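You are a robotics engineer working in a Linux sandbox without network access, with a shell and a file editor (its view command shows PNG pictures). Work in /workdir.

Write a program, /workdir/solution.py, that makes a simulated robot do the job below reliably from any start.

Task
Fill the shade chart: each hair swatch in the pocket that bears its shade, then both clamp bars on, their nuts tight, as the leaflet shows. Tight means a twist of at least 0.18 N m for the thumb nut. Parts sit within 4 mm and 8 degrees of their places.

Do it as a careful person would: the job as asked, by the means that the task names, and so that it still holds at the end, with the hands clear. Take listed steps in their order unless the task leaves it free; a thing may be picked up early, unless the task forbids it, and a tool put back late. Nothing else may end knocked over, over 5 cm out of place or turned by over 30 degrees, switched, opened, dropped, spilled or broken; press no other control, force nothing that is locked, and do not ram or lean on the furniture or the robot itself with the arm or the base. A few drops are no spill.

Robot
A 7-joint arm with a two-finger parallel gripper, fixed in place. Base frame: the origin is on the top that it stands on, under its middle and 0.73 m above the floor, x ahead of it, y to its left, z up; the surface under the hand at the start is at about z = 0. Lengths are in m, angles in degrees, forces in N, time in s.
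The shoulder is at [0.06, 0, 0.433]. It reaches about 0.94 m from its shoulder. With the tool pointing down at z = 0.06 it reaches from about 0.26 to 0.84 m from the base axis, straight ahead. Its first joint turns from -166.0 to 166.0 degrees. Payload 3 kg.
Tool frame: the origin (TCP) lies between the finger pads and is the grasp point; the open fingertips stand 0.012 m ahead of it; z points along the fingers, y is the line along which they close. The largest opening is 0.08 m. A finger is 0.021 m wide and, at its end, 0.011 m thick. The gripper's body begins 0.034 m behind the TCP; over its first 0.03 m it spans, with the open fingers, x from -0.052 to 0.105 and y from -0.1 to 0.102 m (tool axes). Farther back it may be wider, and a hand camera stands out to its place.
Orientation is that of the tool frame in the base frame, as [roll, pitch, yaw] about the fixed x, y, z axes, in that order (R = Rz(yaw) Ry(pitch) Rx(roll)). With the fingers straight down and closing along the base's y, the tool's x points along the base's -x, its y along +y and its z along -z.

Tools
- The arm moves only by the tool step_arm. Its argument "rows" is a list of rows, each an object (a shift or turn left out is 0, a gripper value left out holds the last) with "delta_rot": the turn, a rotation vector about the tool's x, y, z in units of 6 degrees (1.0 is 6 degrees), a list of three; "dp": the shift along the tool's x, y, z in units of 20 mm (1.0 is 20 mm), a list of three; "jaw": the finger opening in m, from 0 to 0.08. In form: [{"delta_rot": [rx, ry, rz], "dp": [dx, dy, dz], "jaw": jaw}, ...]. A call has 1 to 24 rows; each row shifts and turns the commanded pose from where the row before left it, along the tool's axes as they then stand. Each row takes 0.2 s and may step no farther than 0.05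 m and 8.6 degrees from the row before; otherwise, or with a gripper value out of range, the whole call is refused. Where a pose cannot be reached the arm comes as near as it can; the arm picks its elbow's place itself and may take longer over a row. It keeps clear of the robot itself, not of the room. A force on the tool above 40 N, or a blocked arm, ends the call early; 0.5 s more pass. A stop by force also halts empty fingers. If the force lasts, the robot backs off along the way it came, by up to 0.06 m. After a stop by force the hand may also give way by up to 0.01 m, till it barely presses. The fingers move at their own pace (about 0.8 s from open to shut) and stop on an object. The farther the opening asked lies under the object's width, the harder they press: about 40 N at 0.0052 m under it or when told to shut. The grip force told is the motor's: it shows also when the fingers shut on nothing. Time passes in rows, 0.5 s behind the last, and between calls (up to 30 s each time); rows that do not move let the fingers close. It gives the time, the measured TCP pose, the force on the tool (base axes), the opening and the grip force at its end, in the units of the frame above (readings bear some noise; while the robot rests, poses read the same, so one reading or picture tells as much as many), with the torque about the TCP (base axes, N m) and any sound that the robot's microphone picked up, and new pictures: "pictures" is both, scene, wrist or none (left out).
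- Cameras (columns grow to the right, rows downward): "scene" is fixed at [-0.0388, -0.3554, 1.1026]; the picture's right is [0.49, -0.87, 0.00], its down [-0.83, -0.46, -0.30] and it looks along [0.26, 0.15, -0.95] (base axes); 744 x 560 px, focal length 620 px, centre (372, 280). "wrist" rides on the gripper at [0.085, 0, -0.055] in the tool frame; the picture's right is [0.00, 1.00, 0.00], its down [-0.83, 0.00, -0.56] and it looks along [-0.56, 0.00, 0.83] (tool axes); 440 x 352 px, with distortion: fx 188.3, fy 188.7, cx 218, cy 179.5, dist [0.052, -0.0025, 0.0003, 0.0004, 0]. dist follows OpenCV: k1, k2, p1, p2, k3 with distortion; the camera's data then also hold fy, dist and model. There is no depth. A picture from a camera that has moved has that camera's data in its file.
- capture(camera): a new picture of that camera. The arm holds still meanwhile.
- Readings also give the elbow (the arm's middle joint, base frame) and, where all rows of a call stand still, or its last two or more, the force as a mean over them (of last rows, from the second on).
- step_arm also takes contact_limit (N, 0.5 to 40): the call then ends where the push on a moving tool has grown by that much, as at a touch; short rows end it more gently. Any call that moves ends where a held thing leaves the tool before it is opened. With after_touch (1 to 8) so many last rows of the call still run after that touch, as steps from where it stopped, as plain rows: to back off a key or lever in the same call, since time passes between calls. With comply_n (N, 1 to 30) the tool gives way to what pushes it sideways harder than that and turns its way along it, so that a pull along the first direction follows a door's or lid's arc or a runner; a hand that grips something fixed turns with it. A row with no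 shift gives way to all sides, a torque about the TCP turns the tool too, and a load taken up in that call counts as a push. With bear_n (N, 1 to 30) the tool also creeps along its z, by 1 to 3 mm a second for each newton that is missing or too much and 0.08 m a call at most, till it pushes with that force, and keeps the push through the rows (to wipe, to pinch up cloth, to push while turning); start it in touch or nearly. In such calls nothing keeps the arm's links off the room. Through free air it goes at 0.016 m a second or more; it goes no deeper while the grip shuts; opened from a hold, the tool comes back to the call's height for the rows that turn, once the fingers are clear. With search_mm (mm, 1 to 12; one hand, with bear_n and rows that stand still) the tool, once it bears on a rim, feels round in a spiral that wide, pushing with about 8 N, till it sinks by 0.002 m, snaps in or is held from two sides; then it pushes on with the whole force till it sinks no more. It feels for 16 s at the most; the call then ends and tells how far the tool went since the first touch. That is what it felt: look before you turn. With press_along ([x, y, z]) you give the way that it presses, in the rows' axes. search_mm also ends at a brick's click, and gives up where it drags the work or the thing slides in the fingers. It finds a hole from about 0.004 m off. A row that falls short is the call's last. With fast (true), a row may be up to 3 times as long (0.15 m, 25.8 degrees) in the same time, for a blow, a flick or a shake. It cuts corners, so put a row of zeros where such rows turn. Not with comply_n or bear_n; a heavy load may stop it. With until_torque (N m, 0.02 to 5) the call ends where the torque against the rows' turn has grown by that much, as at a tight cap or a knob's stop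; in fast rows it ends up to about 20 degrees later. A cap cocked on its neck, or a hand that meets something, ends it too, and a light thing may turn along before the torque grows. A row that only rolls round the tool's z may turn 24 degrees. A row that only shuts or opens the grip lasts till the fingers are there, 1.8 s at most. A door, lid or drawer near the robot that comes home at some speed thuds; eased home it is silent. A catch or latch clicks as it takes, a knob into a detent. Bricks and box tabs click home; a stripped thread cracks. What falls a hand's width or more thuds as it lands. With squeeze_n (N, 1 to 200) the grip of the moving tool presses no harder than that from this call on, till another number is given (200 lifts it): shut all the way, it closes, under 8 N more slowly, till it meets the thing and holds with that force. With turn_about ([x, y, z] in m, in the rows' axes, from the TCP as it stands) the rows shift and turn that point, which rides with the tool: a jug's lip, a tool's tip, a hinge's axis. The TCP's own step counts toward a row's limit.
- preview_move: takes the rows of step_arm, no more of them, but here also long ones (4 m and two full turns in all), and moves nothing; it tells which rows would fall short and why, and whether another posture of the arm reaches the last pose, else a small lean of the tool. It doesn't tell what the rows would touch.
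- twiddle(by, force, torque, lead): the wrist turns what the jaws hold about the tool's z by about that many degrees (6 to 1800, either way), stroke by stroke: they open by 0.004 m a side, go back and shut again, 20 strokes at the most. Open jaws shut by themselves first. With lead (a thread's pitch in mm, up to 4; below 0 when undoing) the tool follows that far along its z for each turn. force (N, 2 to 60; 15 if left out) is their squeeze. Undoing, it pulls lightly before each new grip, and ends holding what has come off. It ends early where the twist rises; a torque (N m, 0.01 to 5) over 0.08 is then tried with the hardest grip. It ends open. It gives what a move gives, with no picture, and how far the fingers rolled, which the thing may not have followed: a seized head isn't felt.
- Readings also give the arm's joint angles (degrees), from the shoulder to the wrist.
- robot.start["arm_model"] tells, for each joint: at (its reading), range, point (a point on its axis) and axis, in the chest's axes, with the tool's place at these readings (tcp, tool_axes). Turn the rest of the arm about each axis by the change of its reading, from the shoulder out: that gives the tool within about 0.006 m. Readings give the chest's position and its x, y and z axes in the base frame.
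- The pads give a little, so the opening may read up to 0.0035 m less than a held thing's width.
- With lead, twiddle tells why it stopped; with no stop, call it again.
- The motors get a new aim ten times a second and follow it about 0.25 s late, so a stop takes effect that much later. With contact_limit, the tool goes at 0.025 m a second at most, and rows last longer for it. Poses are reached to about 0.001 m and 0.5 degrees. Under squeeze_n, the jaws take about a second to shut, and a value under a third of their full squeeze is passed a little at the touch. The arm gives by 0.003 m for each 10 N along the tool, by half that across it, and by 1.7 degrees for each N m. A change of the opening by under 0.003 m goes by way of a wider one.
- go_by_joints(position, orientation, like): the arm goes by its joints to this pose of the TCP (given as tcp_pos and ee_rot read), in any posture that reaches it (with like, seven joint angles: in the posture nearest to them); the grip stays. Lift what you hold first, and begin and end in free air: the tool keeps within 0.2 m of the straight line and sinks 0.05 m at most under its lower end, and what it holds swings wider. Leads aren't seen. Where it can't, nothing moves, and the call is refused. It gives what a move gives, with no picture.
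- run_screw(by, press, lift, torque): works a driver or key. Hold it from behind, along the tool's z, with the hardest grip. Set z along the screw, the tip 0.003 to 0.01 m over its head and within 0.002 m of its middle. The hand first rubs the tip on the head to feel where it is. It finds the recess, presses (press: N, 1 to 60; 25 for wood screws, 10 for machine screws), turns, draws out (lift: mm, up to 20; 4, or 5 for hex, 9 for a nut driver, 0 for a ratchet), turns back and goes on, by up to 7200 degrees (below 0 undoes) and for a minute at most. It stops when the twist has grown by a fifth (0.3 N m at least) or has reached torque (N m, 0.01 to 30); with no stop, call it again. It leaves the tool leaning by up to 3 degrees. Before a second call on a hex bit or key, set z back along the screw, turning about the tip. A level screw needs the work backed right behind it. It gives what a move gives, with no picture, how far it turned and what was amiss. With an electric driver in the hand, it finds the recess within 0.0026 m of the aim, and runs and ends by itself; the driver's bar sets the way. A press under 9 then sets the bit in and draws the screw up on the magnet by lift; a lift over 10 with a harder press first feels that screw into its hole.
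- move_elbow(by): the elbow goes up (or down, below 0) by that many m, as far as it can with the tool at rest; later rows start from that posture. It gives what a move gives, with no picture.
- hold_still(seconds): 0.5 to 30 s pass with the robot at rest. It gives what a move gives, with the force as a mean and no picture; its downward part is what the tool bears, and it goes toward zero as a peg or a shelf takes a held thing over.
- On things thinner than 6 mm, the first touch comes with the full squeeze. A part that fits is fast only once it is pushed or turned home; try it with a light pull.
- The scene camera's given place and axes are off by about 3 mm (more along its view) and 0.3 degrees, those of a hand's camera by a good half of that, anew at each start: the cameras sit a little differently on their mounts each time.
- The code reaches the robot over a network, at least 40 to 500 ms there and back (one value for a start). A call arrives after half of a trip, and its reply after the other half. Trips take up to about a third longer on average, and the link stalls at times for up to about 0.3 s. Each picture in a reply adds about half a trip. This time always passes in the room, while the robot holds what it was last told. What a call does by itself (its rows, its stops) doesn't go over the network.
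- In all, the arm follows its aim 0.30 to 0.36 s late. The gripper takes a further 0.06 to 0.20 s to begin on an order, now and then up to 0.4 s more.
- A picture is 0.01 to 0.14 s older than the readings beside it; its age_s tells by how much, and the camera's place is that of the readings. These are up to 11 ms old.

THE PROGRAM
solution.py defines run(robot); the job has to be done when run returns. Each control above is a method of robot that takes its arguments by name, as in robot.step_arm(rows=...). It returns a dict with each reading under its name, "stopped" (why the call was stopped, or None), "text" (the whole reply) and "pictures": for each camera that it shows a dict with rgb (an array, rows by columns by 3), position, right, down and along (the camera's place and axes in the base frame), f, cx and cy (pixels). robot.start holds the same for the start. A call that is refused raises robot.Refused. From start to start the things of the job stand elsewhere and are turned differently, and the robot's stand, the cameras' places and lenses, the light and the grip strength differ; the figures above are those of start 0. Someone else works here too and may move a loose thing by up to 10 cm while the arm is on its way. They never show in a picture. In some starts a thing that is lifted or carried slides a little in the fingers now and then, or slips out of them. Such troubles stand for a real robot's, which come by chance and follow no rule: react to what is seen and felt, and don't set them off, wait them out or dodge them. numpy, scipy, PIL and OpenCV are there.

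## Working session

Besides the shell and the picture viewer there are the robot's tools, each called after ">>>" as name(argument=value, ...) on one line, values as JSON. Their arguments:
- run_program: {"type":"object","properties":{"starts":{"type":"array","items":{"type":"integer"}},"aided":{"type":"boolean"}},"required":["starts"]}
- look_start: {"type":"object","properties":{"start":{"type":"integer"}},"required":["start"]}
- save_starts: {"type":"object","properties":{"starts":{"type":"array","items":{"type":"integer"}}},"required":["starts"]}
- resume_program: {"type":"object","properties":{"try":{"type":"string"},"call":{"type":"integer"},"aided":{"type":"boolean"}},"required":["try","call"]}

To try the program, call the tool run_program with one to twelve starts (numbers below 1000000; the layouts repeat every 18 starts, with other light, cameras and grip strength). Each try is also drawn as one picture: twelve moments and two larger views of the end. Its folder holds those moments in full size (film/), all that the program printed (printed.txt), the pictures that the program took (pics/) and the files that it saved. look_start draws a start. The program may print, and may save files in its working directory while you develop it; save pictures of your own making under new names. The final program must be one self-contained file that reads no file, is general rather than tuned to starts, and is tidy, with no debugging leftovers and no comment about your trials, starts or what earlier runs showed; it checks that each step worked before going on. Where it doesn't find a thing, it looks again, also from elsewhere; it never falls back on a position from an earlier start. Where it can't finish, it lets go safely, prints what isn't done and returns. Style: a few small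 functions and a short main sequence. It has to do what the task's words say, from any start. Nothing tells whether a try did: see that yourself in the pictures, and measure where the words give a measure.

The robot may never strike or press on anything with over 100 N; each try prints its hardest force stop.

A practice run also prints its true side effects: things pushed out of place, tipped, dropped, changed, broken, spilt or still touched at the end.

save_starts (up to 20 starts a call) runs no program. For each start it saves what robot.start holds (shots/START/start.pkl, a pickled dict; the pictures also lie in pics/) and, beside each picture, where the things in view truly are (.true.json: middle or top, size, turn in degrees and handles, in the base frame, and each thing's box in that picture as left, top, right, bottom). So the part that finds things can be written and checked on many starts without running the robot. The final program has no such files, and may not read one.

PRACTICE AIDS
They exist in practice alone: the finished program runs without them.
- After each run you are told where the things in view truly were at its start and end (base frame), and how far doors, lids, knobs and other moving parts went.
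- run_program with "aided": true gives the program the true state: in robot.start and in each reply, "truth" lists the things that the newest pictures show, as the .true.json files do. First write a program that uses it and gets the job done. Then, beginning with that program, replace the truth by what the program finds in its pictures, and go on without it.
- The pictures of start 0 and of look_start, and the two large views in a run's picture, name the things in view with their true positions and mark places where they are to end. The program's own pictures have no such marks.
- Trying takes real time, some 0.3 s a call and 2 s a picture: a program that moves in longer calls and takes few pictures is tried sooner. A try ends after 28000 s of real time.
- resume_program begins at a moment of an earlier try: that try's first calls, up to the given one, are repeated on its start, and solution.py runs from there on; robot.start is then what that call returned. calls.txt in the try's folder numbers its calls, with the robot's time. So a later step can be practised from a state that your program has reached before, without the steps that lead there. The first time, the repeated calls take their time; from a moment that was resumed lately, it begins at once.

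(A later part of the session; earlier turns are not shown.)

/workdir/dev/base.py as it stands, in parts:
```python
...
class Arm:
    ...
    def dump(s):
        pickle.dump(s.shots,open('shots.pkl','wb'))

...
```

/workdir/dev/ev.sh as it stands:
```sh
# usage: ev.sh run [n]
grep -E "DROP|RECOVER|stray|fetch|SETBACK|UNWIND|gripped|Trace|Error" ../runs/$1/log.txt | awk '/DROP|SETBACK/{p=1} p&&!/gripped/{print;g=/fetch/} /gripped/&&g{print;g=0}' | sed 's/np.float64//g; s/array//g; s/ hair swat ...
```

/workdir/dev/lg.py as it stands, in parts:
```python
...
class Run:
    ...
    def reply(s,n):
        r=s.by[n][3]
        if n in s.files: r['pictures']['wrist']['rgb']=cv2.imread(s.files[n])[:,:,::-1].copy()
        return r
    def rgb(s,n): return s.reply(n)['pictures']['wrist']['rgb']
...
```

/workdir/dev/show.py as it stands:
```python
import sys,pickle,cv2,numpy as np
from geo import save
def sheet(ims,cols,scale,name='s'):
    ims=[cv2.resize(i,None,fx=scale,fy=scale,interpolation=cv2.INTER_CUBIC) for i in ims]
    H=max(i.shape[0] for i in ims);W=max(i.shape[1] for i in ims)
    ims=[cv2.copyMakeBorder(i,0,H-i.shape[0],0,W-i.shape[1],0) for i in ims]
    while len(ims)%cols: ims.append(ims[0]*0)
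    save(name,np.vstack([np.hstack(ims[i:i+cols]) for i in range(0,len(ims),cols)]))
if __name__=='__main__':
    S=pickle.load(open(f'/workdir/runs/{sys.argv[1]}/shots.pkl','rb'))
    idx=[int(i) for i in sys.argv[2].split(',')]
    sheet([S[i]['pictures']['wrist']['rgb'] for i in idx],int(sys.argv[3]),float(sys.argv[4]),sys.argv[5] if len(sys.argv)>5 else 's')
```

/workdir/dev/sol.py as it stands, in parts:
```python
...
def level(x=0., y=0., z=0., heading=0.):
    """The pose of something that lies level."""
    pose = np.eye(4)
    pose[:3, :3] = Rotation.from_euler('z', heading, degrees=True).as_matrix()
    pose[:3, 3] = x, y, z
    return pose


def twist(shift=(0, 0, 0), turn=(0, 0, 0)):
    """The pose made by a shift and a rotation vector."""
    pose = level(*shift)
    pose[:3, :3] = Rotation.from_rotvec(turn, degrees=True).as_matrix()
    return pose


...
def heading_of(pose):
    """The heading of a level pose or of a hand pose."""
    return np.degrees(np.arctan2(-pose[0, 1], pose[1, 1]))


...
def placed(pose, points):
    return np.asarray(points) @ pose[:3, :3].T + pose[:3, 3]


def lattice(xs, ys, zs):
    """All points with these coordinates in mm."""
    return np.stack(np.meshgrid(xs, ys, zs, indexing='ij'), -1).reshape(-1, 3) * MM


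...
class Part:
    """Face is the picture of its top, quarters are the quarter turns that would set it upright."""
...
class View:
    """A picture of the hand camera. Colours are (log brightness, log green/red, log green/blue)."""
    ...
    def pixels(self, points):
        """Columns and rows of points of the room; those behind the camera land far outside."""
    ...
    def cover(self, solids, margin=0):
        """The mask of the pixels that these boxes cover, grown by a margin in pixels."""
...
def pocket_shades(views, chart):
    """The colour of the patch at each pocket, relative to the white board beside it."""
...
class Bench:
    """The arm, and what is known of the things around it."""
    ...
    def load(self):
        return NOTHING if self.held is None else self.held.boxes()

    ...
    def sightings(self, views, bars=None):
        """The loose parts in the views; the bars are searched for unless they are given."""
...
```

```bash
cd /workdir/dev; sed -i 's/grep -E "DROP|RECOVER|stray|fetch|SETBACK|UNWIND|/grep -E "DROP|RECOVERED|stray|fetch|SETBACK|/' ev.sh; for s in 28 19 20 21 34; do echo == $s; sh ev.sh 022_start$s 17; done; echo == 22; sh ev.sh 022_start22 62
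```

```text
== 28
[ 57 117.2] DROP swatch 1 [ 87.43 100.58 98.61]
[ 57 117.2] SETBACK swatch 1 it has slipped out of the fingers
[ 115 205.6] RECOVERED swatch 1 (2, ('orange', ([ 353. , -158.1]), (20.1)))
[ 131 271.4] SETBACK swatch 2 it did not go in
[ 147 300.9] RECOVERED swatch 2 (0, ('brown', ([-0.1, 0.2]), (0.9)))
[ 191 393.4] DROP swatch 4 [ 4.67 30.76 105.79]
[ 191 393.4] SETBACK swatch 4 it has slipped out of the fingers
[ 263 526.2] stray swatch 4 0.8409 [ 327.88 -103.55 8.3 ] -17.1671 ('cream', ([-1.4, 2.2]), (1.8))
[ 271 542.2] stray swatch 4 0.8532 [ 329.72 -105.63 8.58] -16.3972 ('cream', ([1. , 0.9]), (2.6))
[ 271 542.2] fetch 167 [ 0. 0. 22.31] [-21.41 0.29 0.03 185.01 17.86]
[ 276 557.1] gripped 0.0169
[ 294 592.1] RECOVERED swatch 4 (2, ('cream', ([-0.7, -0.8]), (-0.4)))
[ 332 673.7] SETBACK swatch 1 it is not to be seen
[ 403 814.8] stray swatch 1 0.4021 [ 397.44 -440.79 5.75] -81.2716 ('purple', ([169.2, -29.2]), (-56.3))
[ 409 830.6] stray swatch 1 0.4956 [ 393.06 -387.26 53.81] 93.2506 ('purple', ([142.7, 17.5]), (118.3))
[ 409 830.6] fetch 2 [-42. 0. 14.] [-51.85 0.54 0.03 -34.9 45. ]
[ 415 842.5] gripped 0.0
== 19
[ 99 224.9] DROP swatch 3 [ 35.07 68.83 101.19]
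[ 99 224.9] SETBACK swatch 3 it has slipped out of the fingers
[ 156 326.8] RECOVERED swatch 3 (2, ('cream', ([-0.6, -0.6]), (0.1)))
[ 171 382.4] DROP swatch 4 [ 44.92 42.81 100.13]
[ 171 382.4] SETBACK swatch 4 it has slipped out of the fingers
[ 183 404.7] RECOVERED swatch 4 (2, ('cream', ([-0.7, -0.5]), (-1.5)))
[ 183 404.7] SETBACK swatch 5 it is not to be seen
[ 240 512.3] RECOVERED swatch 5 (2, ('blue', ([ 138.9, -161.4]), (7.3)))
[ 256 567.0] SETBACK swatch 3 it is not to be seen
[ 327 719.5] stray swatch 3 0.8341 [339.98 -57.98 10.07] -2.7106 ('gold', ([-1., -1.]), (-0.7))
[ 335 740.2] stray swatch 3 0.8919 [339.54 -55.34 4.88] 2.318 ('gold', ([-1.5, 1.6]), (4.3))
[ 335 740.2] fetch 48 [-42. 0. 23.64] [-13.44 0.25 0.03 15.76 32.06]
[ 340 755.4] SETBACK in recover swatch 3 the fingers met something on the way down
[ 411 915.4] stray swatch 3 0.8487 [339.91 -57.8 10.81] -1.9774 ('gold', ([-1. , -0.9]), (0.0))
[ 419 937.2] stray swatch 3 0.9074 [340.73 -55.48 9.53] 2.2225 ('gold', ([-0.3, 1.5]), (4.2))
[ 419 937.2] fetch 44 [-42. 0. 22.31] [-13.53 0.24 0.03 15.75 11.81]
[ 425 952.1] gripped 0.0268
== 20
[ 51 113.0] DROP swatch 1 [-30.17 -88.94 92.09]
[ 51 113.0] SETBACK swatch 1 it has slipped out of the fingers
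[ 108 206.3] RECOVERED swatch 1 (1, ('blue', ([ 283.3, -267.4]), (-163.3)))
[ 129 253.1] SETBACK swatch 2 there is no room to get there
[ 141 282.3] RECOVERED swatch 2 (0, ('brown', ([ 0.1, -0.4]), (0.7)))
[ 206 404.6] SETBACK swatch 1 it is not to be seen
[ 277 540.4] stray swatch 1 0.6659 [179.81 -84.54 12.71] 111.9098 ('black', ([-55.4, 0.1]), (179.9))
[ 277 540.4] SETBACK in recover swatch 1 the hand gets to no place to look from
[ 333 635.5] RECOVERED swatch 1 (1, ('blue', ([ 281.5, -269.8]), (-163.3)))
[ 354 687.8] SETBACK swatch 2 there is no room to get there
[ 378 754.8] stray swatch 2 0.4726 [ 344.01 -297.48 2.11] -26.7714 ('brown', ([-2.3, -0.2]), (-0.8))
[ 386 770.4] stray swatch 2 0.3597 [ 350.53 -296.04 0.79] -15.7042 ('brown', ([2.9, 3.9]), (10.3))
[ 386 770.4] stray swatch 2 0.335 [276.9 -58.51 47.59] -86.2309 ('gold', ([-90.2, -10.6]), (-75.2))
[ 397 795.6] stray swatch 2 0.254 [268.45 -32.72 32.83] -104.2137 ('gold', ([-103.4, 13.1]), (-93.2))
[ 397 795.6] stray swatch 2 0.3041 [ 351.33 -295.73 -0.74] -14.3252 ('brown', ([3.5, 4.6]), (11.7))
[ 405 819.1] stray swatch 2 0.3681 [ 350.12 -295.71 5.73] -16.6794 ('brown', ([2.4, 4. ]), (9.3))
[ 405 819.1] SETBACK in recover swatch 2 it is nowhere to be seen
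== 21
[ 101 199.0] DROP swatch 3 [ -23.52 -121.46 105.97]
[ 101 199.0] SETBACK swatch 3 it has slipped out of the fingers
[ 113 217.4] RECOVERED swatch 3 (2, ('cream', ([-0.4, -0.1]), (0.4)))
[ 113 217.4] SETBACK swatch 4 it does not lie where it was seen
[ 125 240.7] RECOVERED swatch 4 (2, ('cream', ([-0.7, 0.5]), (0.6)))
[ 149 300.6] SETBACK swatch 5 it does not sit right
[ 165 331.2] RECOVERED swatch 5 (0, ('grey', ([ 0.1, -0.7]), (-1.6)))
[ 181 367.6] SETBACK swatch 3 it is not to be seen
[ 250 501.9] stray swatch 3 0.5709 [ 270.34 -175.74 8.75] -28.7953 ('gold', ([-34.2, -24. ]), (-90.8))
[ 258 518.2] stray swatch 3 0.6812 [ 272.71 -175.08 9.18] -30.6249 ('gold', ([-32.5, -25.8]), (-92.6))
[ 258 518.2] fetch 0 [-42. 0. 14.] [-40.79 0.24 0.03 10.16 16.47]
[ 264 531.0] gripped 0.0115
[ 327 635.5] RECOVERED swatch 3 (2, ('cream', ([-0.6, 0.7]), (0.9)))
[ 361 710.2] SETBACK swatch 5 there is no room to get there
[ 432 871.8] stray swatch 5 0.4921 [ 352.56 -140.92 17.03] -10.1933 ('grey', ([-1. , -1.2]), (-2.2))
[ 440 889.4] stray swatch 5 0.6288 [ 353.6 -139.26 16.03] -6.9266 ('grey', ([-0.2, 0.6]), (1.1))
[ 440 889.4] fetch 0 [-42. 0. 14.] [-28.04 0.29 0.03 21.12 0.05]
== 34
[ 38 88.3] SETBACK swatch 1 it has slipped out of the fingers
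[ 51 109.6] RECOVERED swatch 1 (2, ('black', ([-53.7, -0.5]), (-179.4)))
[ 111 243.4] DROP swatch 4 [ 62.06 94.1 106.69]
[ 111 243.4] SETBACK swatch 4 it has slipped out of the fingers
[ 184 387.7] stray swatch 4 0.7175 [251.64 256.77 20.87] 74.5362 ('cream', ([-1.5, 2.1]), (3.5))
[ 192 408.0] stray swatch 4 0.8021 [252.75 256.79 22.84] 72.8768 ('cream', ([-1.1, 1.1]), (1.9))
[ 192 408.0] fetch 48 [-42. 0. 23.64] [50.11 0.28 0.04 22.77 26.36]
[ 198 422.7] gripped 0.0171
[ 214 453.0] RECOVERED swatch 4 (2, ('cream', ([ 0.4, -0.8]), (-0.9)))
[ 312 714.1] SETBACK swatch 1 the fingers met something on the way down
[ 337 765.9] stray swatch 1 0.6731 [300.81 442.93 13.1 ] 74.6414 ('black', ([-53.8, 0.1]), (179.6))
[ 337 765.9] SETBACK in recover swatch 1 the hand gets to no place to look from
[ 349 793.4] RECOVERED swatch 1 (2, ('black', ([-54.1, -0.3]), (-179.8)))
[ 436 1031.2] SETBACK swatch 1 it cannot be brought to lie ready
[ 449 1054.7] RECOVERED swatch 1 (2, ('black', ([-54., -1.]), (-177.3)))
[ 473 1126.7] SETBACK swatch 1 the fingers closed to 0 mm
[ 500 1184.9] stray swatch 1 0.7266 [299.75 444.24 2.84] 76.223 ('black', ([-54.8, -1.2]), (-178.8))
== 22
[ 36 71.3] SETBACK swatch 1 the fingers closed to 0 mm
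[ 48 90.8] RECOVERED swatch 1 (0, ('black', ([ 0.6, -1.3]), (-1.0)))
[ 70 140.4] SETBACK swatch 2 it has slipped out of the fingers
[ 82 157.9] RECOVERED swatch 2 (0, ('brown', ([-0.3, -0.2]), (-0.6)))
[ 96 189.7] DROP swatch 3 [ 11.46 -116.41 108.68]
[ 96 189.7] SETBACK swatch 3 it has slipped out of the fingers
[ 108 207.7] RECOVERED swatch 3 (2, ('gold', ([-54.3, 1.7]), (-178.8)))
[ 243 491.3] SETBACK swatch 3 the fingers met something on the way down
[ 270 544.1] stray swatch 3 0.9104 [ 141.24 -206.47 9.63] -101.7194 ('gold', ([-56.1, 0.4]), (179.3))
[ 272 550.9] stray swatch 3 0.9539 [ 140.35 -206.54 9.53] -102.9836 ('gold', ([-56.3, 1.3]), (178.0))
[ 272 550.9] fetch 158 [ 0. 0. 20.64] [-68.43 0.22 0.03 145.45 -24.07]
[ 279 566.8] gripped 0.0167
[ 297 600.6] RECOVERED swatch 3 (2, ('gold', ([-55.5, 0.1]), (-179.1)))
[ 355 733.1] DROP swatch 7 [19.86 60.29 97.76]
[ 355 733.1] SETBACK swatch 7 it has slipped out of the fingers
[ 426 867.9] stray swatch 7 0.4457 [264. -70.59 15.14] -129.5168 ('red', ([-56. , 2.9]), (174.5))
[ 434 886.3] stray swatch 7 0.4808 [263.03 -70.44 14.56] -131.8543 ('red', ([-56.4, 3.7]), (172.1))
[ 434 886.3] fetch 162 [ 0. 0. 20.] [-18.9 0.22 0.03 67.04 2.79]
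[ 440 901.0] gripped 0.0168
[ 458 938.0] RECOVERED swatch 7 (2, ('red', ([-55.5, -0. ]), (179.2)))
[ 501 1023.3] SETBACK swatch 10 it has slipped out of the fingers
[ 513 1042.3] RECOVERED swatch 10 (0, ('blue', ([-0.2, -0.9]), (-0.6)))
[ 544 1110.3] DROP swatch 12 [ 26.86 187.46 88.53]
[ 544 1110.3] SETBACK swatch 12 it has slipped out of the fingers
[ 620 1250.3] stray swatch 12 0.6546 [353.13 76.88 11.33] -11.9841 ('black', ([-39.9, 61.7]), (-1.0))
[ 629 1269.5] stray swatch 12 0.6004 [352.26 78.22 0.76] -11.0044 ('green', ([-3.3, 0.4]), (1.0))
[ 629 1269.5] SETBACK in recover swatch 12 there is no room for the fingers where it has fallen
[ 704 1407.2] stray swatch 12 0.6688 [355.41 78.75 7.82] -8.5341 ('black', ([-38., 64.]), (2.5))
[ 714 1429.8] stray swatch 12 0.6313 [355.45 76.58 9.13] -15.5072 ('green', ([ 0.2, -0.6]), (-3.5))
[ 714 1429.8] fetch 144 [ 0. 0. 19.31] [ 14.7 0.3 0.03 -30.2 9.83]
[ 720 1447.1] gripped 0.0171
[ 736 1476.4] RECOVERED swatch 12 (0, ('blue', ([ 6.8, -64.5]), (76.1)))
[ 849 1717.2] DROP far bar [ 56.24 -136.63 98.72]
[ 849 1717.2] SETBACK far bar it has slipped out of the fingers
[ 920 1837.4] stray far bar 0.8563 [ 322.49 -203.41 27.58] -146.8514 ('clamp bar', ([-0.1, 0.8]), (-179.9))
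[ 928 1858.4] stray far bar 0.9237 [ 323.67 -202.86 30.02] -147.1585 ('clamp bar', ([1.2, 0.6]), (179.8))
[ 928 1858.4] fetch 2 [ 0. 0. 15.31] [-37.79 0.33 0.05 70.63 10.01]
[ 934 1878.6] gripped 0.0155
[ 950 1909.8] RECOVERED far bar (0, ('clamp bar', ([-3.5, -1.3]), (1.0)))
[ 962 1939.9] DROP near bar [ 34.57 -177.24 97.43]
[ 962 1939.9] SETBACK near bar it has slipped out of the fingers
[1033 2071.0] stray near bar 0.6713 [ 247.25 -282.02 12.83] 8.3671 ('clamp bar', ([17.5, 0.2]), (-0.6))
[1041 2090.9] stray near bar 0.9111 [ 232.36 -284.37 14.85] -171.285 ('clamp bar', ([2.4, 0.3]), (179.7))
[1041 2090.9] fetch 0 [ 0. 0. 13.] [-58.73 0.33 0.03 67.45 1.32]
[1047 2108.8] gripped 0.0157
[1063 2137.7] RECOVERED near bar (0, ('clamp bar', ([ 1.3, -0.6]), (-0.0)))
[1111 2245.9] DROP far nut [ 42.6 189.7 103.69]
[1111 2245.9] SETBACK far nut it has slipped out of the fingers
[1123 2264.6] RECOVERED far nut (np.int64(0), ('thumb nut', ([0.1, 0.3]), (139.0)))
[1209 2495.9] DROP near nut [-43.22 -87.64 103.36]
[1209 2495.9] SETBACK near nut it has slipped out of the fingers
[1268 2578.4] RECOVERED near nut (1, ('thumb nut', ([506.3, 111.5]), (131.4)))
[1285 2591.3] SETBACK near nut there is no room to get there
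[1361 2713.6] stray near nut 0.6994 [ 355.94 -101.84 55.08] 33.0645 ('thumb nut', ([-3.7, 2. ]), (21.1))
[1369 2734.2] stray near nut 0.6826 [ 357.85 -101.78 52.89] -137.3074 ('thumb nut', ([-1.8, 1.6]), (-149.3))
[1369 2734.2] fetch 0 [ 0. 0. 14.] [-18.87 0.31 0.07 1.56 -0. ]
[1375 2747.7] gripped 0.0247
[1377 2752.5] SETBACK in recover near nut it has slipped out of the fingers
[1434 2834.1] RECOVERED near nut (1, ('thumb nut', ([436.2, 68.6]), (120.4)))
[1437 2851.2] SETBACK near nut the arm did not get there: stopped in row 8: the arm was blocked (hand on something outside); the commanded pose is now
[1510 2976.5] stray near nut 0.6933 [ 355.9 -101.99 55.09] 122.625 ('thumb nut', ([-3.8, 1.8]), (111.6))
[1520 2999.1] stray near nut 0.6807 [ 358.01 -101.79 52.9 ] -82.6795 ('thumb nut', ([-1.7, 1.6]), (-93.7))
```

```bash
cd /workdir/dev; cat > q11.py <<'EOF'
from lg import *
from sol import *
ims=[]
for name,a,b in (('022_start18',115,172),('022_start7',52,109),('022_start28',57,115),('022_start22',1209,1268)):
    R=Run(name);B=R.bench;fs=[n for n in R.files if a<n<=b]
    be=Bench.__new__(Bench);be.__dict__.update(B);be.filled=[Part(p['kind'],p['pose']) for p in B['filled']]
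    V=[View(R.reply(n),B['mount']) for n in fs]
    T=[t for n in fs for t in R.by[n][3]['truth']]
    P=be.sightings(V);bars=[p for p in P if p.kind=='bar']
    for n,v in zip(fs,V):
        for p in be.sightings([v],bars):
            if p.kind!='bar' and min(np.linalg.norm(np.array(t['centre'][:2])-p.pose[:2,3]) for t in T)>.045:
                print(name,n,fs.index(n),p.kind,p.pose[:2,3],round(p.score,2),p.colour)
                im=R.rgb(n).copy();cv2.circle(im,tuple(v.pixels(p.pose[:3,3]).round().astype(int).tolist()),18,(255,0,0),1);ims.append(im)
sheet(ims[:12],4,.9,'s1')
EOF
python q11.py
```

```text
022_start18 163 13 swatch [0.83 0.06] 0.48 [-0.94 -0.17 -0.07]
022_start18 163 13 swatch [ 0.68 -0.57] 0.43 [-0.01 -0.15 -0.09]
022_start18 163 13 nut [0.82 0.1 ] 0.62 None
022_start18 165 14 swatch [0.6  0.05] 0.56 [-0.01 -0.19 -0.02]
022_start7 100 13 swatch [0.8  0.07] 0.42 [-0.29 -0.16 -0.07]
022_start28 105 13 swatch [0.92 0.04] 0.44 [-1.12 -0.17 -0.08]
022_start28 105 13 swatch [0.92 0.1 ] 0.43 [-0.69 -0.18 -0.07]
022_start28 105 13 nut [0.83 0.11] 0.58 None
022_start22 1258 13 nut [0.83 0.11] 0.57 None
```

View /workdir/dev/s1.png

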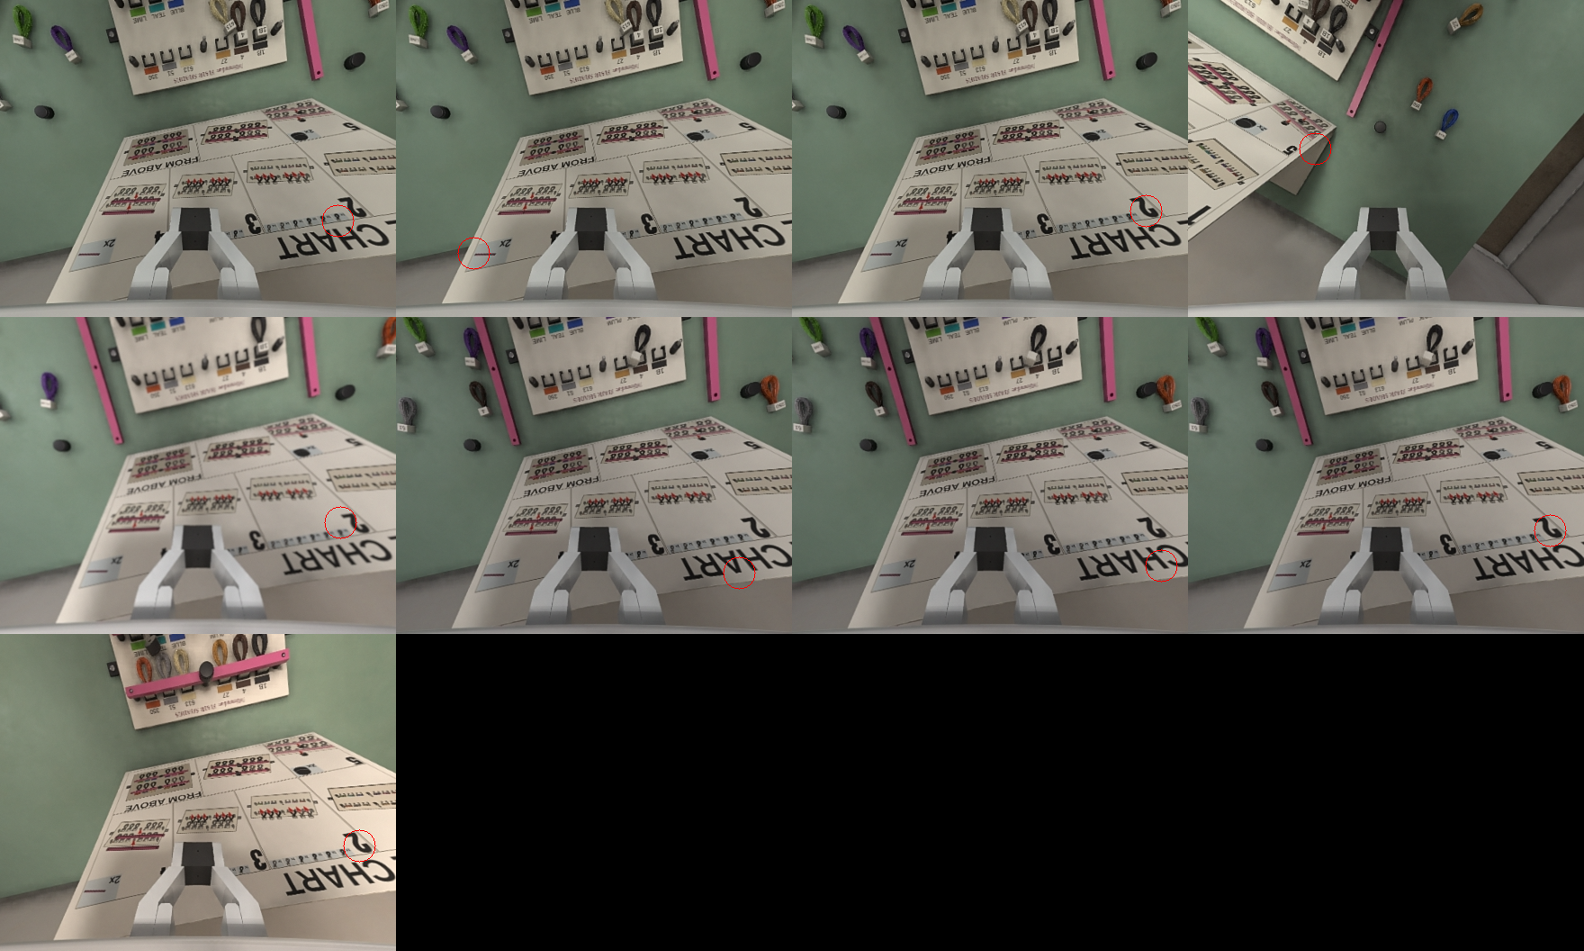

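```bash
cd /workdir/dev; cat > q12.py <<'EOF'
from lg import *
from sol import *
ims=[]
for name,n in (('022_start18',163),('022_start18',165),('022_start28',105),('022_start18',5),('022_start18',7),('022_start34',9)):
    R=Run(name);B=R.bench
    n=min(R.files,key=lambda k:abs(k-n))
    v=View(R.reply(n),B['mount']);im=R.rgb(n).copy()
    m=v.cover(B['leaflet'])>0;im[m]=im[m]*[1,.6,.6];ims.append(im)
    print(name,v.eye,B['leaflet'][:,:3,3].mean(0),heading_of(B['leaflet'][0]))
sheet(ims,3,.9,'s1')
EOF
python q12.py
cat > q13.py <<'EOF'
# colours of sightings against the truth
from lg import *
from sol import *
out=[]
for s in sys.argv[1:]:
    R=Run('022_start'+s);B=R.bench;fs=list(R.files)
    be=Bench.__new__(Bench);be.__dict__.update(B);be.filled=[]
    V=[View(R.reply(n),B['mount']) for n in fs[:12]]
    sh=pocket_shades(V,B['chart'])
    L=open(R.dir+'/log.txt').read().split('\n')
    close=[int(l[1:5]) for l in L if ' seen ' in l]
    rec=[int(l[1:5]) for l in L if ' RECOVER ' in l][:5]
    groups=[('first',fs[:6])]+[('close',[n for n in fs if n<=c][-1:]) for c in close[:30]]+[('far',[n for n in fs if n>r and R.by[n][3]['tcp_pos'][2]>.3][:6]) for r in rec]
    for tag,ns in groups:
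        T=[t for n in ns for t in R.by[n][3]['truth'] if 'swatch' in t['name']]
        for p in be.sightings([View(R.reply(n),B['mount']) for n in ns],[Part('bar',level(*t['centre'][:2],0,t['yaw'])) for t in R.by[ns[0]][3]['truth'] if 'bar' in t['name']] if tag=='close' else None):
            if p.kind!='swatch' or not T: continue
            c=placed(p.pose,(-.028,0,0))[:2];t=min(T,key=lambda t:np.linalg.norm(c-t['centre'][:2]));d=np.linalg.norm(c-t['centre'][:2])
            out.append((s,tag,ns[0],t['name'].split()[0] if d<.012 else 'ghost',p.colour,p.score,sh,t['tilt'],d,p.quarters))
pickle.dump(out,open(f'col{sys.argv[1]}.pkl','wb'))
EOF
(python q13.py 18 28 19 20 21 > a.txt 2>&1 &); python q13.py 22 23 24 34 7; sleep 15; cat a.txt
```

```text
022_start18 [ 0.51 -0.18  0.4 ] [ 0.59 -0.15  0.13] -10.54742691249055
022_start18 [0.51 0.18 0.4 ] [ 0.59 -0.15  0.13] -10.54742691249055
022_start28 [ 0.51 -0.18  0.4 ] [ 0.59 -0.15  0.13] -10.472346653515185
022_start18 [0.3  0.27 0.4 ] [ 0.59 -0.15  0.13] -10.54742691249055
022_start18 [0.41 0.1  0.4 ] [ 0.59 -0.15  0.13] -10.54742691249055
022_start34 [ 0.41 -0.1   0.4 ] [0.51 0.33 0.13] 34.69996768290412
```

View /workdir/dev/s1.png

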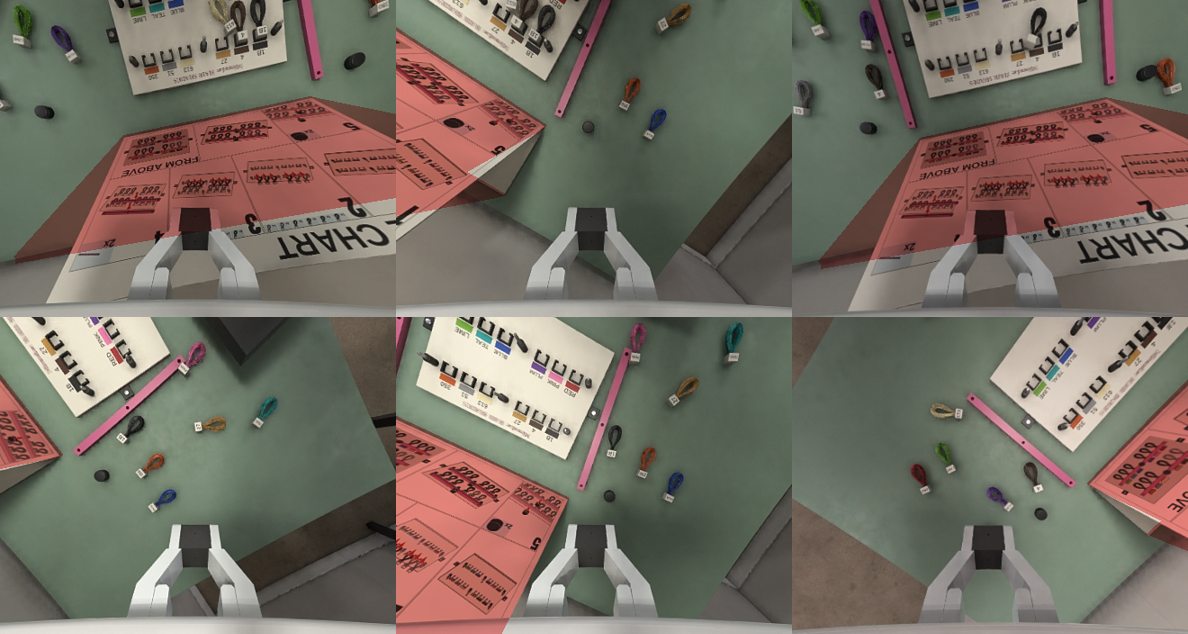

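```bash
cd /workdir/dev; cat > q12.py <<'EOF'
from lg import *
from sol import *
import json
R=Run('022_start18');B=R.bench
print([t for n in R.files for t in R.by[n][3]['truth'] if 'leaf' in t['name']][:1])
F=B['leaflet'][0].copy();F[:3,:3]/=np.linalg.norm(F[:3,:3],axis=0);F=F@level(z=-.1415)
print(F)
ims=[]
for n in (163,7,9,15,17,19):
    n=min(R.files,key=lambda k:abs(k-n))
    v=View(R.reply(n),B['mount']);im=cv2.resize(R.rgb(n),None,fx=1.3,fy=1.3)
    for z,c in ((0,(255,0,0)),(100,(255,0,0)),(200,(255,0,0)),(283,(0,0,255)),(320,(0,255,0)),(360,(255,255,0))):
        cv2.polylines(im,[(1.3*v.pixels(placed(F,lattice([0],np.linspace(-210,210,30),[z])))).round().astype(np.int32)],False,c,1)
    for y in (-210,210): cv2.polylines(im,[(1.3*v.pixels(placed(F,lattice([0],[y],np.linspace(0,360,30))))).round().astype(np.int32)],False,(255,0,0),1)
    ims.append(im)
sheet(ims[:3],3,1,'s1')
EOF
python q12.py; cat ../start0/pics/000_scene.json | head -c 600
```

```text
[]
[[ 0.92  0.18  0.34  0.5 ]
 [-0.17  0.98 -0.06 -0.13]
 [-0.34  0.    0.94 -0.  ]
 [ 0.    0.    0.    1.  ]]
{"position": [-0.0388, -0.3554, 1.1026], "right": [0.4877, -0.873, 0.0], "down": [-0.832, -0.4648, -0.3028], "along": [0.2644, 0.1477, -0.953], "f": 619.7, "cx": 372.0, "cy": 280.0, "age_s": 0.053}
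```

View /workdir/dev/s1.png

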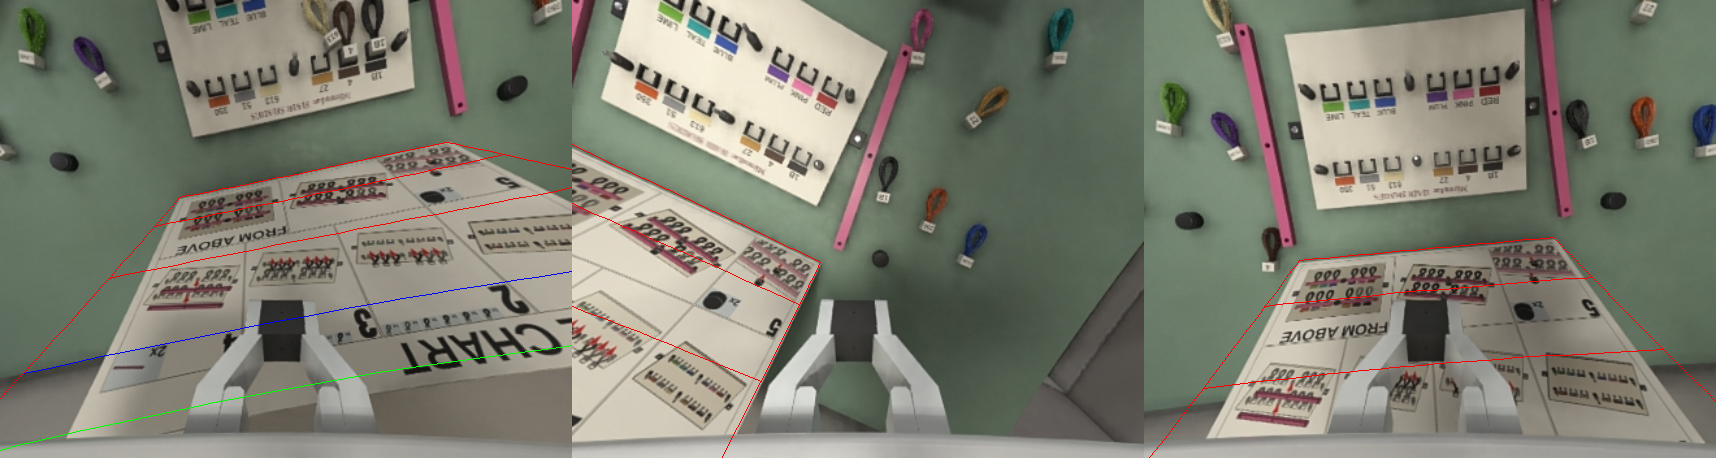

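View /workdir/start0/pics/000_scene.png

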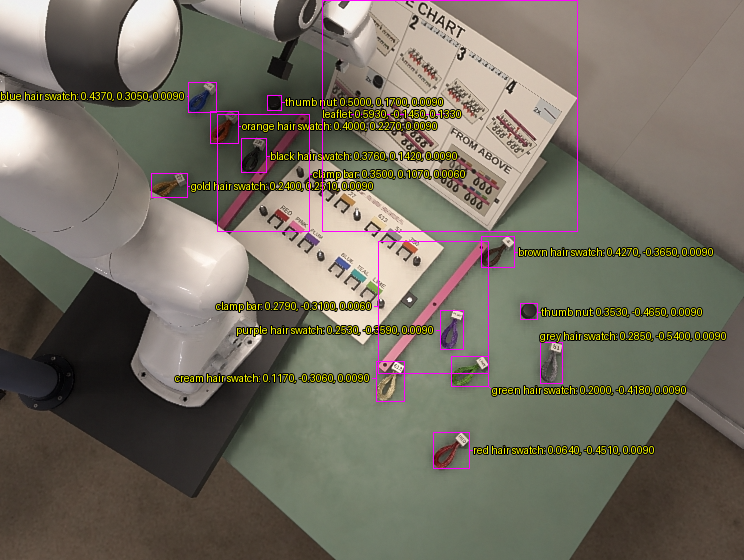

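```bash
cd /workdir/dev; cat > q12.py <<'EOF'
from lg import *
from sol import *
import json,glob
for f in sorted(glob.glob('/workdir/shots/*/pics/*scene.true.json')+glob.glob('/workdir/shots/*/*scene.true.json'))[:40]:
    d=json.load(open(f));d=d if isinstance(d,list) else d.get('things',d)
    print([(t['centre'],t.get('size'),t.get('yaw'),t.get('tilt')) for t in d if 'leaf' in t['name']],end=' ')
R=Run('022_start18');B=R.bench
F=B['leaflet'][0].copy();F[:3,:3]/=np.linalg.norm(F[:3,:3],axis=0);F=F@level(z=-.1415)@twist(turn=(0,float(sys.argv[1])-20,0))
ims=[];Lz=float(sys.argv[2])
for n in (163,165,9):
    n=min(R.files,key=lambda k:abs(k-n))
    v=View(R.reply(n),B['mount']);im=cv2.resize(R.rgb(n),None,fx=1.3,fy=1.3)
    for z,c in ((0,(255,0,0)),(Lz,(0,0,255))):
        cv2.polylines(im,[(1.3*v.pixels(placed(F,lattice([0],np.linspace(-210,210,30),[z])))).round().astype(np.int32)],False,c,1)
    for y in (-210,210): cv2.polylines(im,[(1.3*v.pixels(placed(F,lattice([0],[y],np.linspace(0,Lz,30))))).round().astype(np.int32)],False,(255,0,0),1)
    ims.append(im)
sheet(ims[:3],3,1,'s1')
EOF
python q12.py 36 329 | cut -c1-900
```

```text
[([0.593, -0.145, 0.133], [0.42, 0.193, 0.265], -100.0, 0)] [([0.593, -0.145, 0.133], [0.42, 0.193, 0.265], -100.0, 0)] [([0.593, -0.145, 0.133], [0.42, 0.193, 0.265], -100.0, 0)] [([0.59, -0.069, 0.133], [0.42, 0.193, 0.265], -102.0, 0)] [] [] [] [] [] [([0.593, -0.145, 0.133], [0.42, 0.193, 0.265], -100.0, 0)] [([0.593, -0.145, 0.133], [0.42, 0.193, 0.265], -100.0, 0)] [([0.593, -0.145, 0.133], [0.42, 0.193, 0.265], -100.0, 0)] [([0.593, -0.145, 0.133], [0.42, 0.193, 0.265], -100.0, 0)] [([0.593, -0.145, 0.133], [0.42, 0.193, 0.265], -100.0, 0)] [([0.593, -0.075, 0.133], [0.42, 0.193, 0.265], -100.0, 0)] [] [([0.589, -0.072, 0.133], [0.42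, 0.193, 0.265], -100.0, 0)] [] 
```

View /workdir/dev/s1.png

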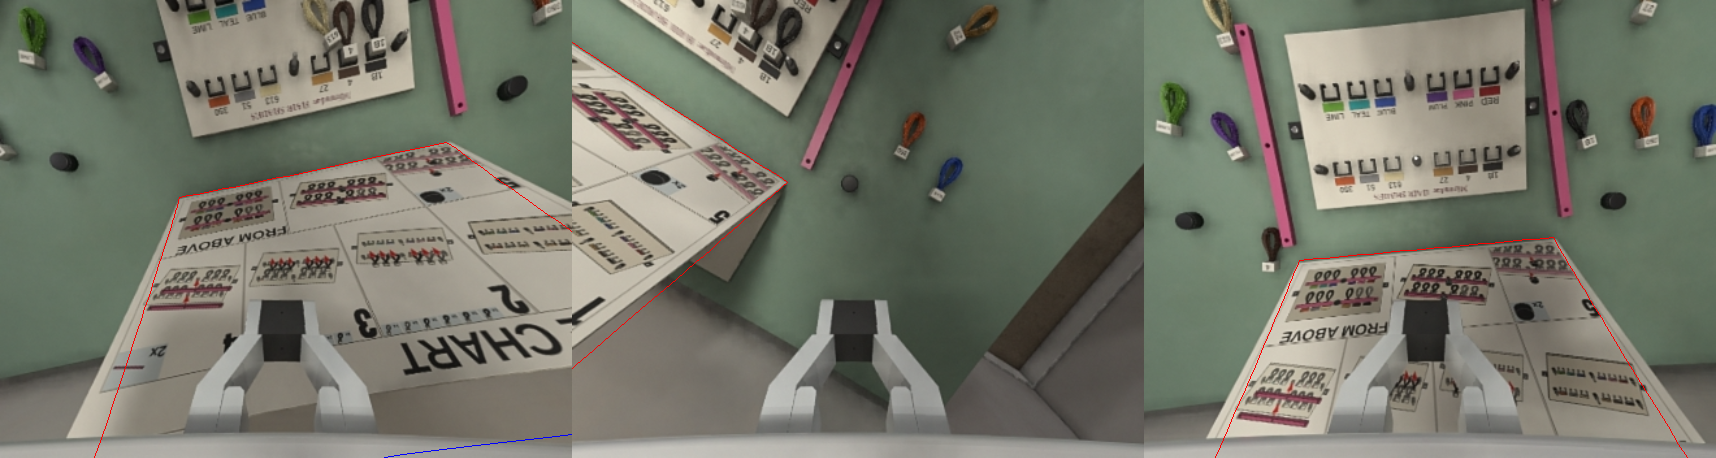

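```bash
cd /workdir/dev; python q12.py 28 297 > /dev/null; python - <<'EOF'
import pickle,numpy as np
np.set_printoptions(suppress=True,precision=2,linewidth=200)
D=pickle.load(open('/workdir/dev/col18.pkl','rb'))+pickle.load(open('/workdir/dev/col22.pkl','rb'))
O='black brown gold cream grey orange red pink purple blue teal green'.split()
print(len(D),[(d[0],d[1],d[2],round(d[5],2)) for d in D if d[3]=='ghost'][:30])
W=np.array([.4,1,1])
for k,o in enumerate(O):
    X=np.array([d[4]-d[6][k] for d in D if d[3]==o]);C=np.array([d[4] for d in D if d[3]==o])
    ref={d[0]:d[4] for d in D if d[3]==o and d[1]=='first'}
    E=np.array([np.linalg.norm((d[4]-ref[d[0]])*W) for d in D if d[3]==o and d[1]!='first' and d[0] in ref])
    G=np.linalg.norm((X-[.3,-.12,-.07])*W,axis=1)
    print(f'{o:7s}',len(X),len(ref),'col',C.mean(0),C.std(0),'off',X.mean(0),X.std(0),'gap shade',np.percentile(G,[50,95,100]),'own',np.percentile(E,[50,95,100]))
EOF
```

```text
815 [('21', 'close', 29, np.float64(0.5)), ('21', 'close', 40, np.float64(0.52)), ('21', 'far', 103, np.float64(0.43))]
black   60 10 col [-0.65 -0.15 -0.1 ] [0.21 0.02 0.02] off [ 0.79 -0.12 -0.07] [0.22 0.02 0.02] gap shade [0.2  0.34 0.41] own [0.13 0.26 0.29]
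brown   55 10 col [-0.63 -0.33  0.01] [0.2  0.04 0.02] off [ 0.52 -0.09 -0.1 ] [0.21 0.04 0.02] gap shade [0.12 0.24 0.25] own [0.11 0.24 0.26]
gold    53 10 col [-0.16 -0.42  0.42] [0.14 0.03 0.05] off [ 0.34 -0.19 -0.08] [0.14 0.03 0.05] gap shade [0.1  0.14 0.18] own [0.1  0.15 0.22]
cream   52 10 col [ 0.19 -0.21  0.13] [0.15 0.02 0.02] off [ 0.29 -0.17 -0.04] [0.15 0.02 0.02] gap shade [0.07 0.15 0.15] own [0.04 0.17 0.19]
grey    51 10 col [-0.14 -0.13 -0.13] [0.08 0.01 0.01] off [ 0.31 -0.15 -0.07] [0.08 0.01 0.01] gap shade [0.04 0.07 0.09] own [0.04 0.09 0.1 ]
orange  55 10 col [-0.4  -0.81  0.35] [0.09 0.08 0.08] off [ 0.4  -0.16 -0.11] [0.09 0.08 0.07] gap shade [0.12 0.21 0.25] own [0.12 0.28 0.35]
red     74 10 col [-0.67 -0.96 -0.1 ] [0.1  0.15 0.02] off [ 0.32  0.05 -0.02] [0.1  0.14 0.03] gap shade [0.19 0.31 0.81] own [0.05 0.39 0.52]
pink    78 10 col [-0.05 -0.75 -0.43] [0.14 0.09 0.05] off [ 0.23 -0.1  -0.01] [0.14 0.09 0.06] gap shade [0.09 0.2  0.72] own [0.05 0.2  0.66]
purple  91 10 col [-0.41 -0.48 -0.76] [0.11 0.06 0.09] off [ 0.33 -0.13 -0.01] [0.12 0.06 0.09] gap shade [0.12 0.22 0.31] own [0.07 0.27 0.39]
blue    89 10 col [-0.54  0.19 -0.72] [0.14 0.04 0.07] off [ 0.24 -0.1  -0.06] [0.14 0.04 0.06] gap shade [0.09 0.16 0.23] own [0.05 0.23 0.32]
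teal    71 10 col [-0.35  0.76 -0.12] [0.08 0.1  0.01] off [ 0.31 -0.11 -0.05] [0.08 0.09 0.01] gap shade [0.06 0.21 0.36] own [0.03 0.28 0.43]
green   83 10 col [-0.39  0.22  0.67] [0.11 0.03 0.12] off [ 0.3  -0.16 -0.12] [0.11 0.03 0.11] gap shade [0.14 0.21 0.27] own [0.04 0.34 0.38]
```

View /workdir/dev/s1.png

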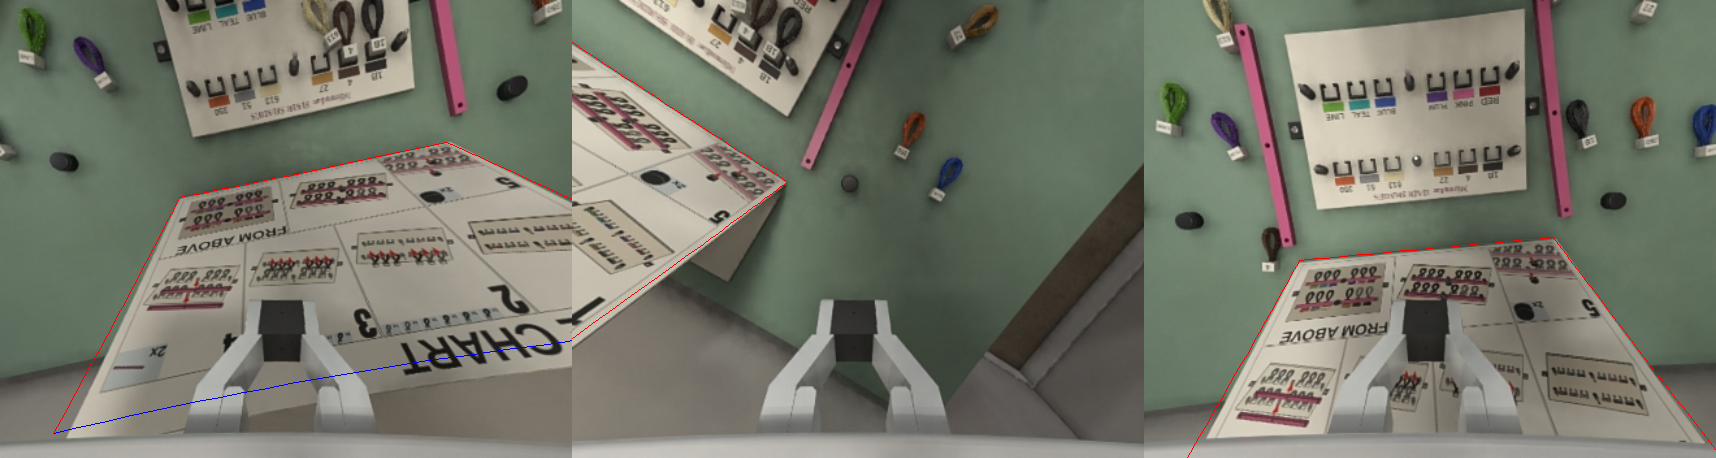

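```bash
cd /workdir/dev; cat > q14.py <<'EOF'
import pickle,numpy as np
np.set_printoptions(suppress=True,precision=2,linewidth=200)
D=pickle.load(open('/workdir/dev/col18.pkl','rb'))+pickle.load(open('/workdir/dev/col22.pkl','rb'))
O='black brown gold cream grey orange red pink purple blue teal green'.split()
D=[d for d in D if d[3]!='ghost']
k=np.array([O.index(d[3]) for d in D]);C=np.array([d[4] for d in D]);S=np.array([d[6] for d in D]);close=np.array([d[1]=='close' for d in D])
own=S[np.arange(len(D)),k]
for c in range(3): print(np.polyfit(own[close,c],C[close,c],1),np.polyfit(own[~close,c],C[~close,c],1))
for j in (0,1,2,3,4): print(O[j],own[k==j].mean(0),own[k==j].std(0),C[(k==j)&close].mean(0),C[(k==j)&close].std(0),C[(k==j)&~close].mean(0),C[(k==j)&~close].std(0))
def gaps(A,b,W,lo,hi):
    E=(S*A+b)*W;X=(C*W)[:,None]
    t=((E*X).sum(2)/(E*E).sum(2)).clip(lo,hi)
    return np.linalg.norm(X-t[...,None]*E,axis=2)
for A,b,W,lo,hi in (([1,1,1],[.3,-.12,-.07],[.4,1,1],1,1),([1,1,1],[.3,-.12,-.07],[.4,1,1],.6,1.15),([.8,1,1],[.2,-.13,-.07],[.4,1,1],.6,1.15),([.8,1,1],[.2,-.13,-.07],[.5,1,1],.7,1.15),([.75,.95,1],[.15,-.14,-.07],[.4,1,1],.7,1.15),([.8,1,1],[.2,-.13,-.07],[.3,1,1],.7,1.15)):
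    G=gaps(np.array(A),np.array(b),np.array(W),lo,hi);g=G[np.arange(len(D)),k].copy();G[np.arange(len(D)),k]=9;o=G.min(1)
    r=g/o;w=np.argsort(-r)[:7]
    print(A,W,lo,'wrong',(r>1).sum(),'gap',np.percentile(g,[50,95,99]),[(D[i][0],D[i][1],O[k[i]],O[G[i].argmin()],round(float(r[i]),2)) for i in w])
EOF
python q14.py
```

```text
[0.6  0.19] [0.8  0.14]
[ 1.09 -0.13] [ 0.9  -0.11]
[ 1.07 -0.07] [ 0.88 -0.07]
black [-1.44 -0.04 -0.04] [0.04 0.01 0.01] [-0.54 -0.16 -0.11] [0.15 0.02 0.01] [-0.91 -0.14 -0.08] [0.07 0.02 0.01]
brown [-1.15 -0.24  0.11] [0.03 0.01 0.01] [-0.53 -0.35  0.01] [0.16 0.03 0.02] [-0.75 -0.3   0.01] [0.17 0.04 0.02]
gold [-0.5  -0.23  0.5 ] [0.02 0.   0.01] [-0.06 -0.43  0.44] [0.11 0.02 0.04] [-0.28 -0.41  0.38] [0.06 0.02 0.04]
cream [-0.1  -0.04  0.17] [0.01 0.   0.  ] [ 0.34 -0.23  0.15] [0.15 0.02 0.02] [ 0.11 -0.2   0.12] [0.06 0.01 0.02]
grey [-0.45  0.01 -0.06] [0.01 0.   0.  ] [-0.1  -0.14 -0.13] [0.09 0.01 0.01] [-0.18 -0.13 -0.13] [0.06 0.01 0.01]
[1, 1, 1] [0.4, 1, 1] 1 wrong 34 gap [0.1  0.24 0.34] [('28', 'close', 'black', 'grey', 7.53), ('28', 'close', 'black', 'grey', 7.13), ('22', 'far', 'red', 'brown', 5.5), ('22', 'far', 'red', 'brown', 5.46), ('21', 'close', 'pink', 'grey', 4.8), ('19', 'close', 'black', 'grey', 4.78), ('20', 'close', 'black', 'grey', 4.29)]
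[1, 1, 1] [0.4, 1, 1] 0.6 wrong 16 gap [0.06 0.13 0.19] [('28', 'close', 'black', 'grey', 4.5), ('28', 'close', 'black', 'grey', 4.5), ('22', 'far', 'red', 'brown', 4.48), ('21', 'close', 'pink', 'brown', 2.8), ('19', 'close', 'black', 'grey', 2.63), ('20', 'close', 'black', 'grey', 2.53), ('22', 'far', 'red', 'brown', 2.3)]
[0.8, 1, 1] [0.4, 1, 1] 0.6 wrong 11 gap [0.06 0.13 0.18] [('22', 'far', 'red', 'brown', 5.75), ('28', 'close', 'black', 'grey', 4.35), ('28', 'close', 'black', 'grey', 4.34), ('22', 'far', 'red', 'brown', 3.27), ('21', 'close', 'pink', 'brown', 2.94), ('20', 'close', 'black', 'grey', 2.22), ('19', 'close', 'black', 'grey', 2.16)]
[0.8, 1, 1] [0.5, 1, 1] 0.7 wrong 12 gap [0.07 0.15 0.21] [('22', 'far', 'red', 'brown', 7.41), ('28', 'close', 'black', 'grey', 6.2), ('28', 'close', 'black', 'grey', 5.98), ('22', 'far', 'red', 'brown', 4.22), ('21', 'close', 'pink', 'grey', 3.2), ('20', 'close', 'black', 'grey', 2.9), ('19', 'close', 'black', 'grey', 2.77)]
[0.75, 0.95, 1] [0.4, 1, 1] 0.7 wrong 12 gap [0.06 0.14 0.2 ] [('22', 'far', 'red', 'brown', 7.0), ('28', 'close', 'black', 'grey', 5.97), ('28', 'close', 'black', 'grey', 5.35), ('22', 'far', 'red', 'brown', 4.15), ('21', 'close', 'pink', 'grey', 3.79), ('19', 'close', 'black', 'grey', 3.05), ('20', 'close', 'black', 'grey', 3.03)]
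[0.8, 1, 1] [0.3, 1, 1] 0.7 wrong 12 gap [0.05 0.11 0.17] [('22', 'far', 'red', 'brown', 7.46), ('22', 'far', 'red', 'brown', 4.75), ('28', 'close', 'black', 'grey', 3.94), ('28', 'close', 'black', 'grey', 3.92), ('21', 'close', 'pink', 'grey', 3.77), ('19', 'close', 'black', 'grey', 2.39), ('20', 'close', 'black', 'grey', 2.22)]
```

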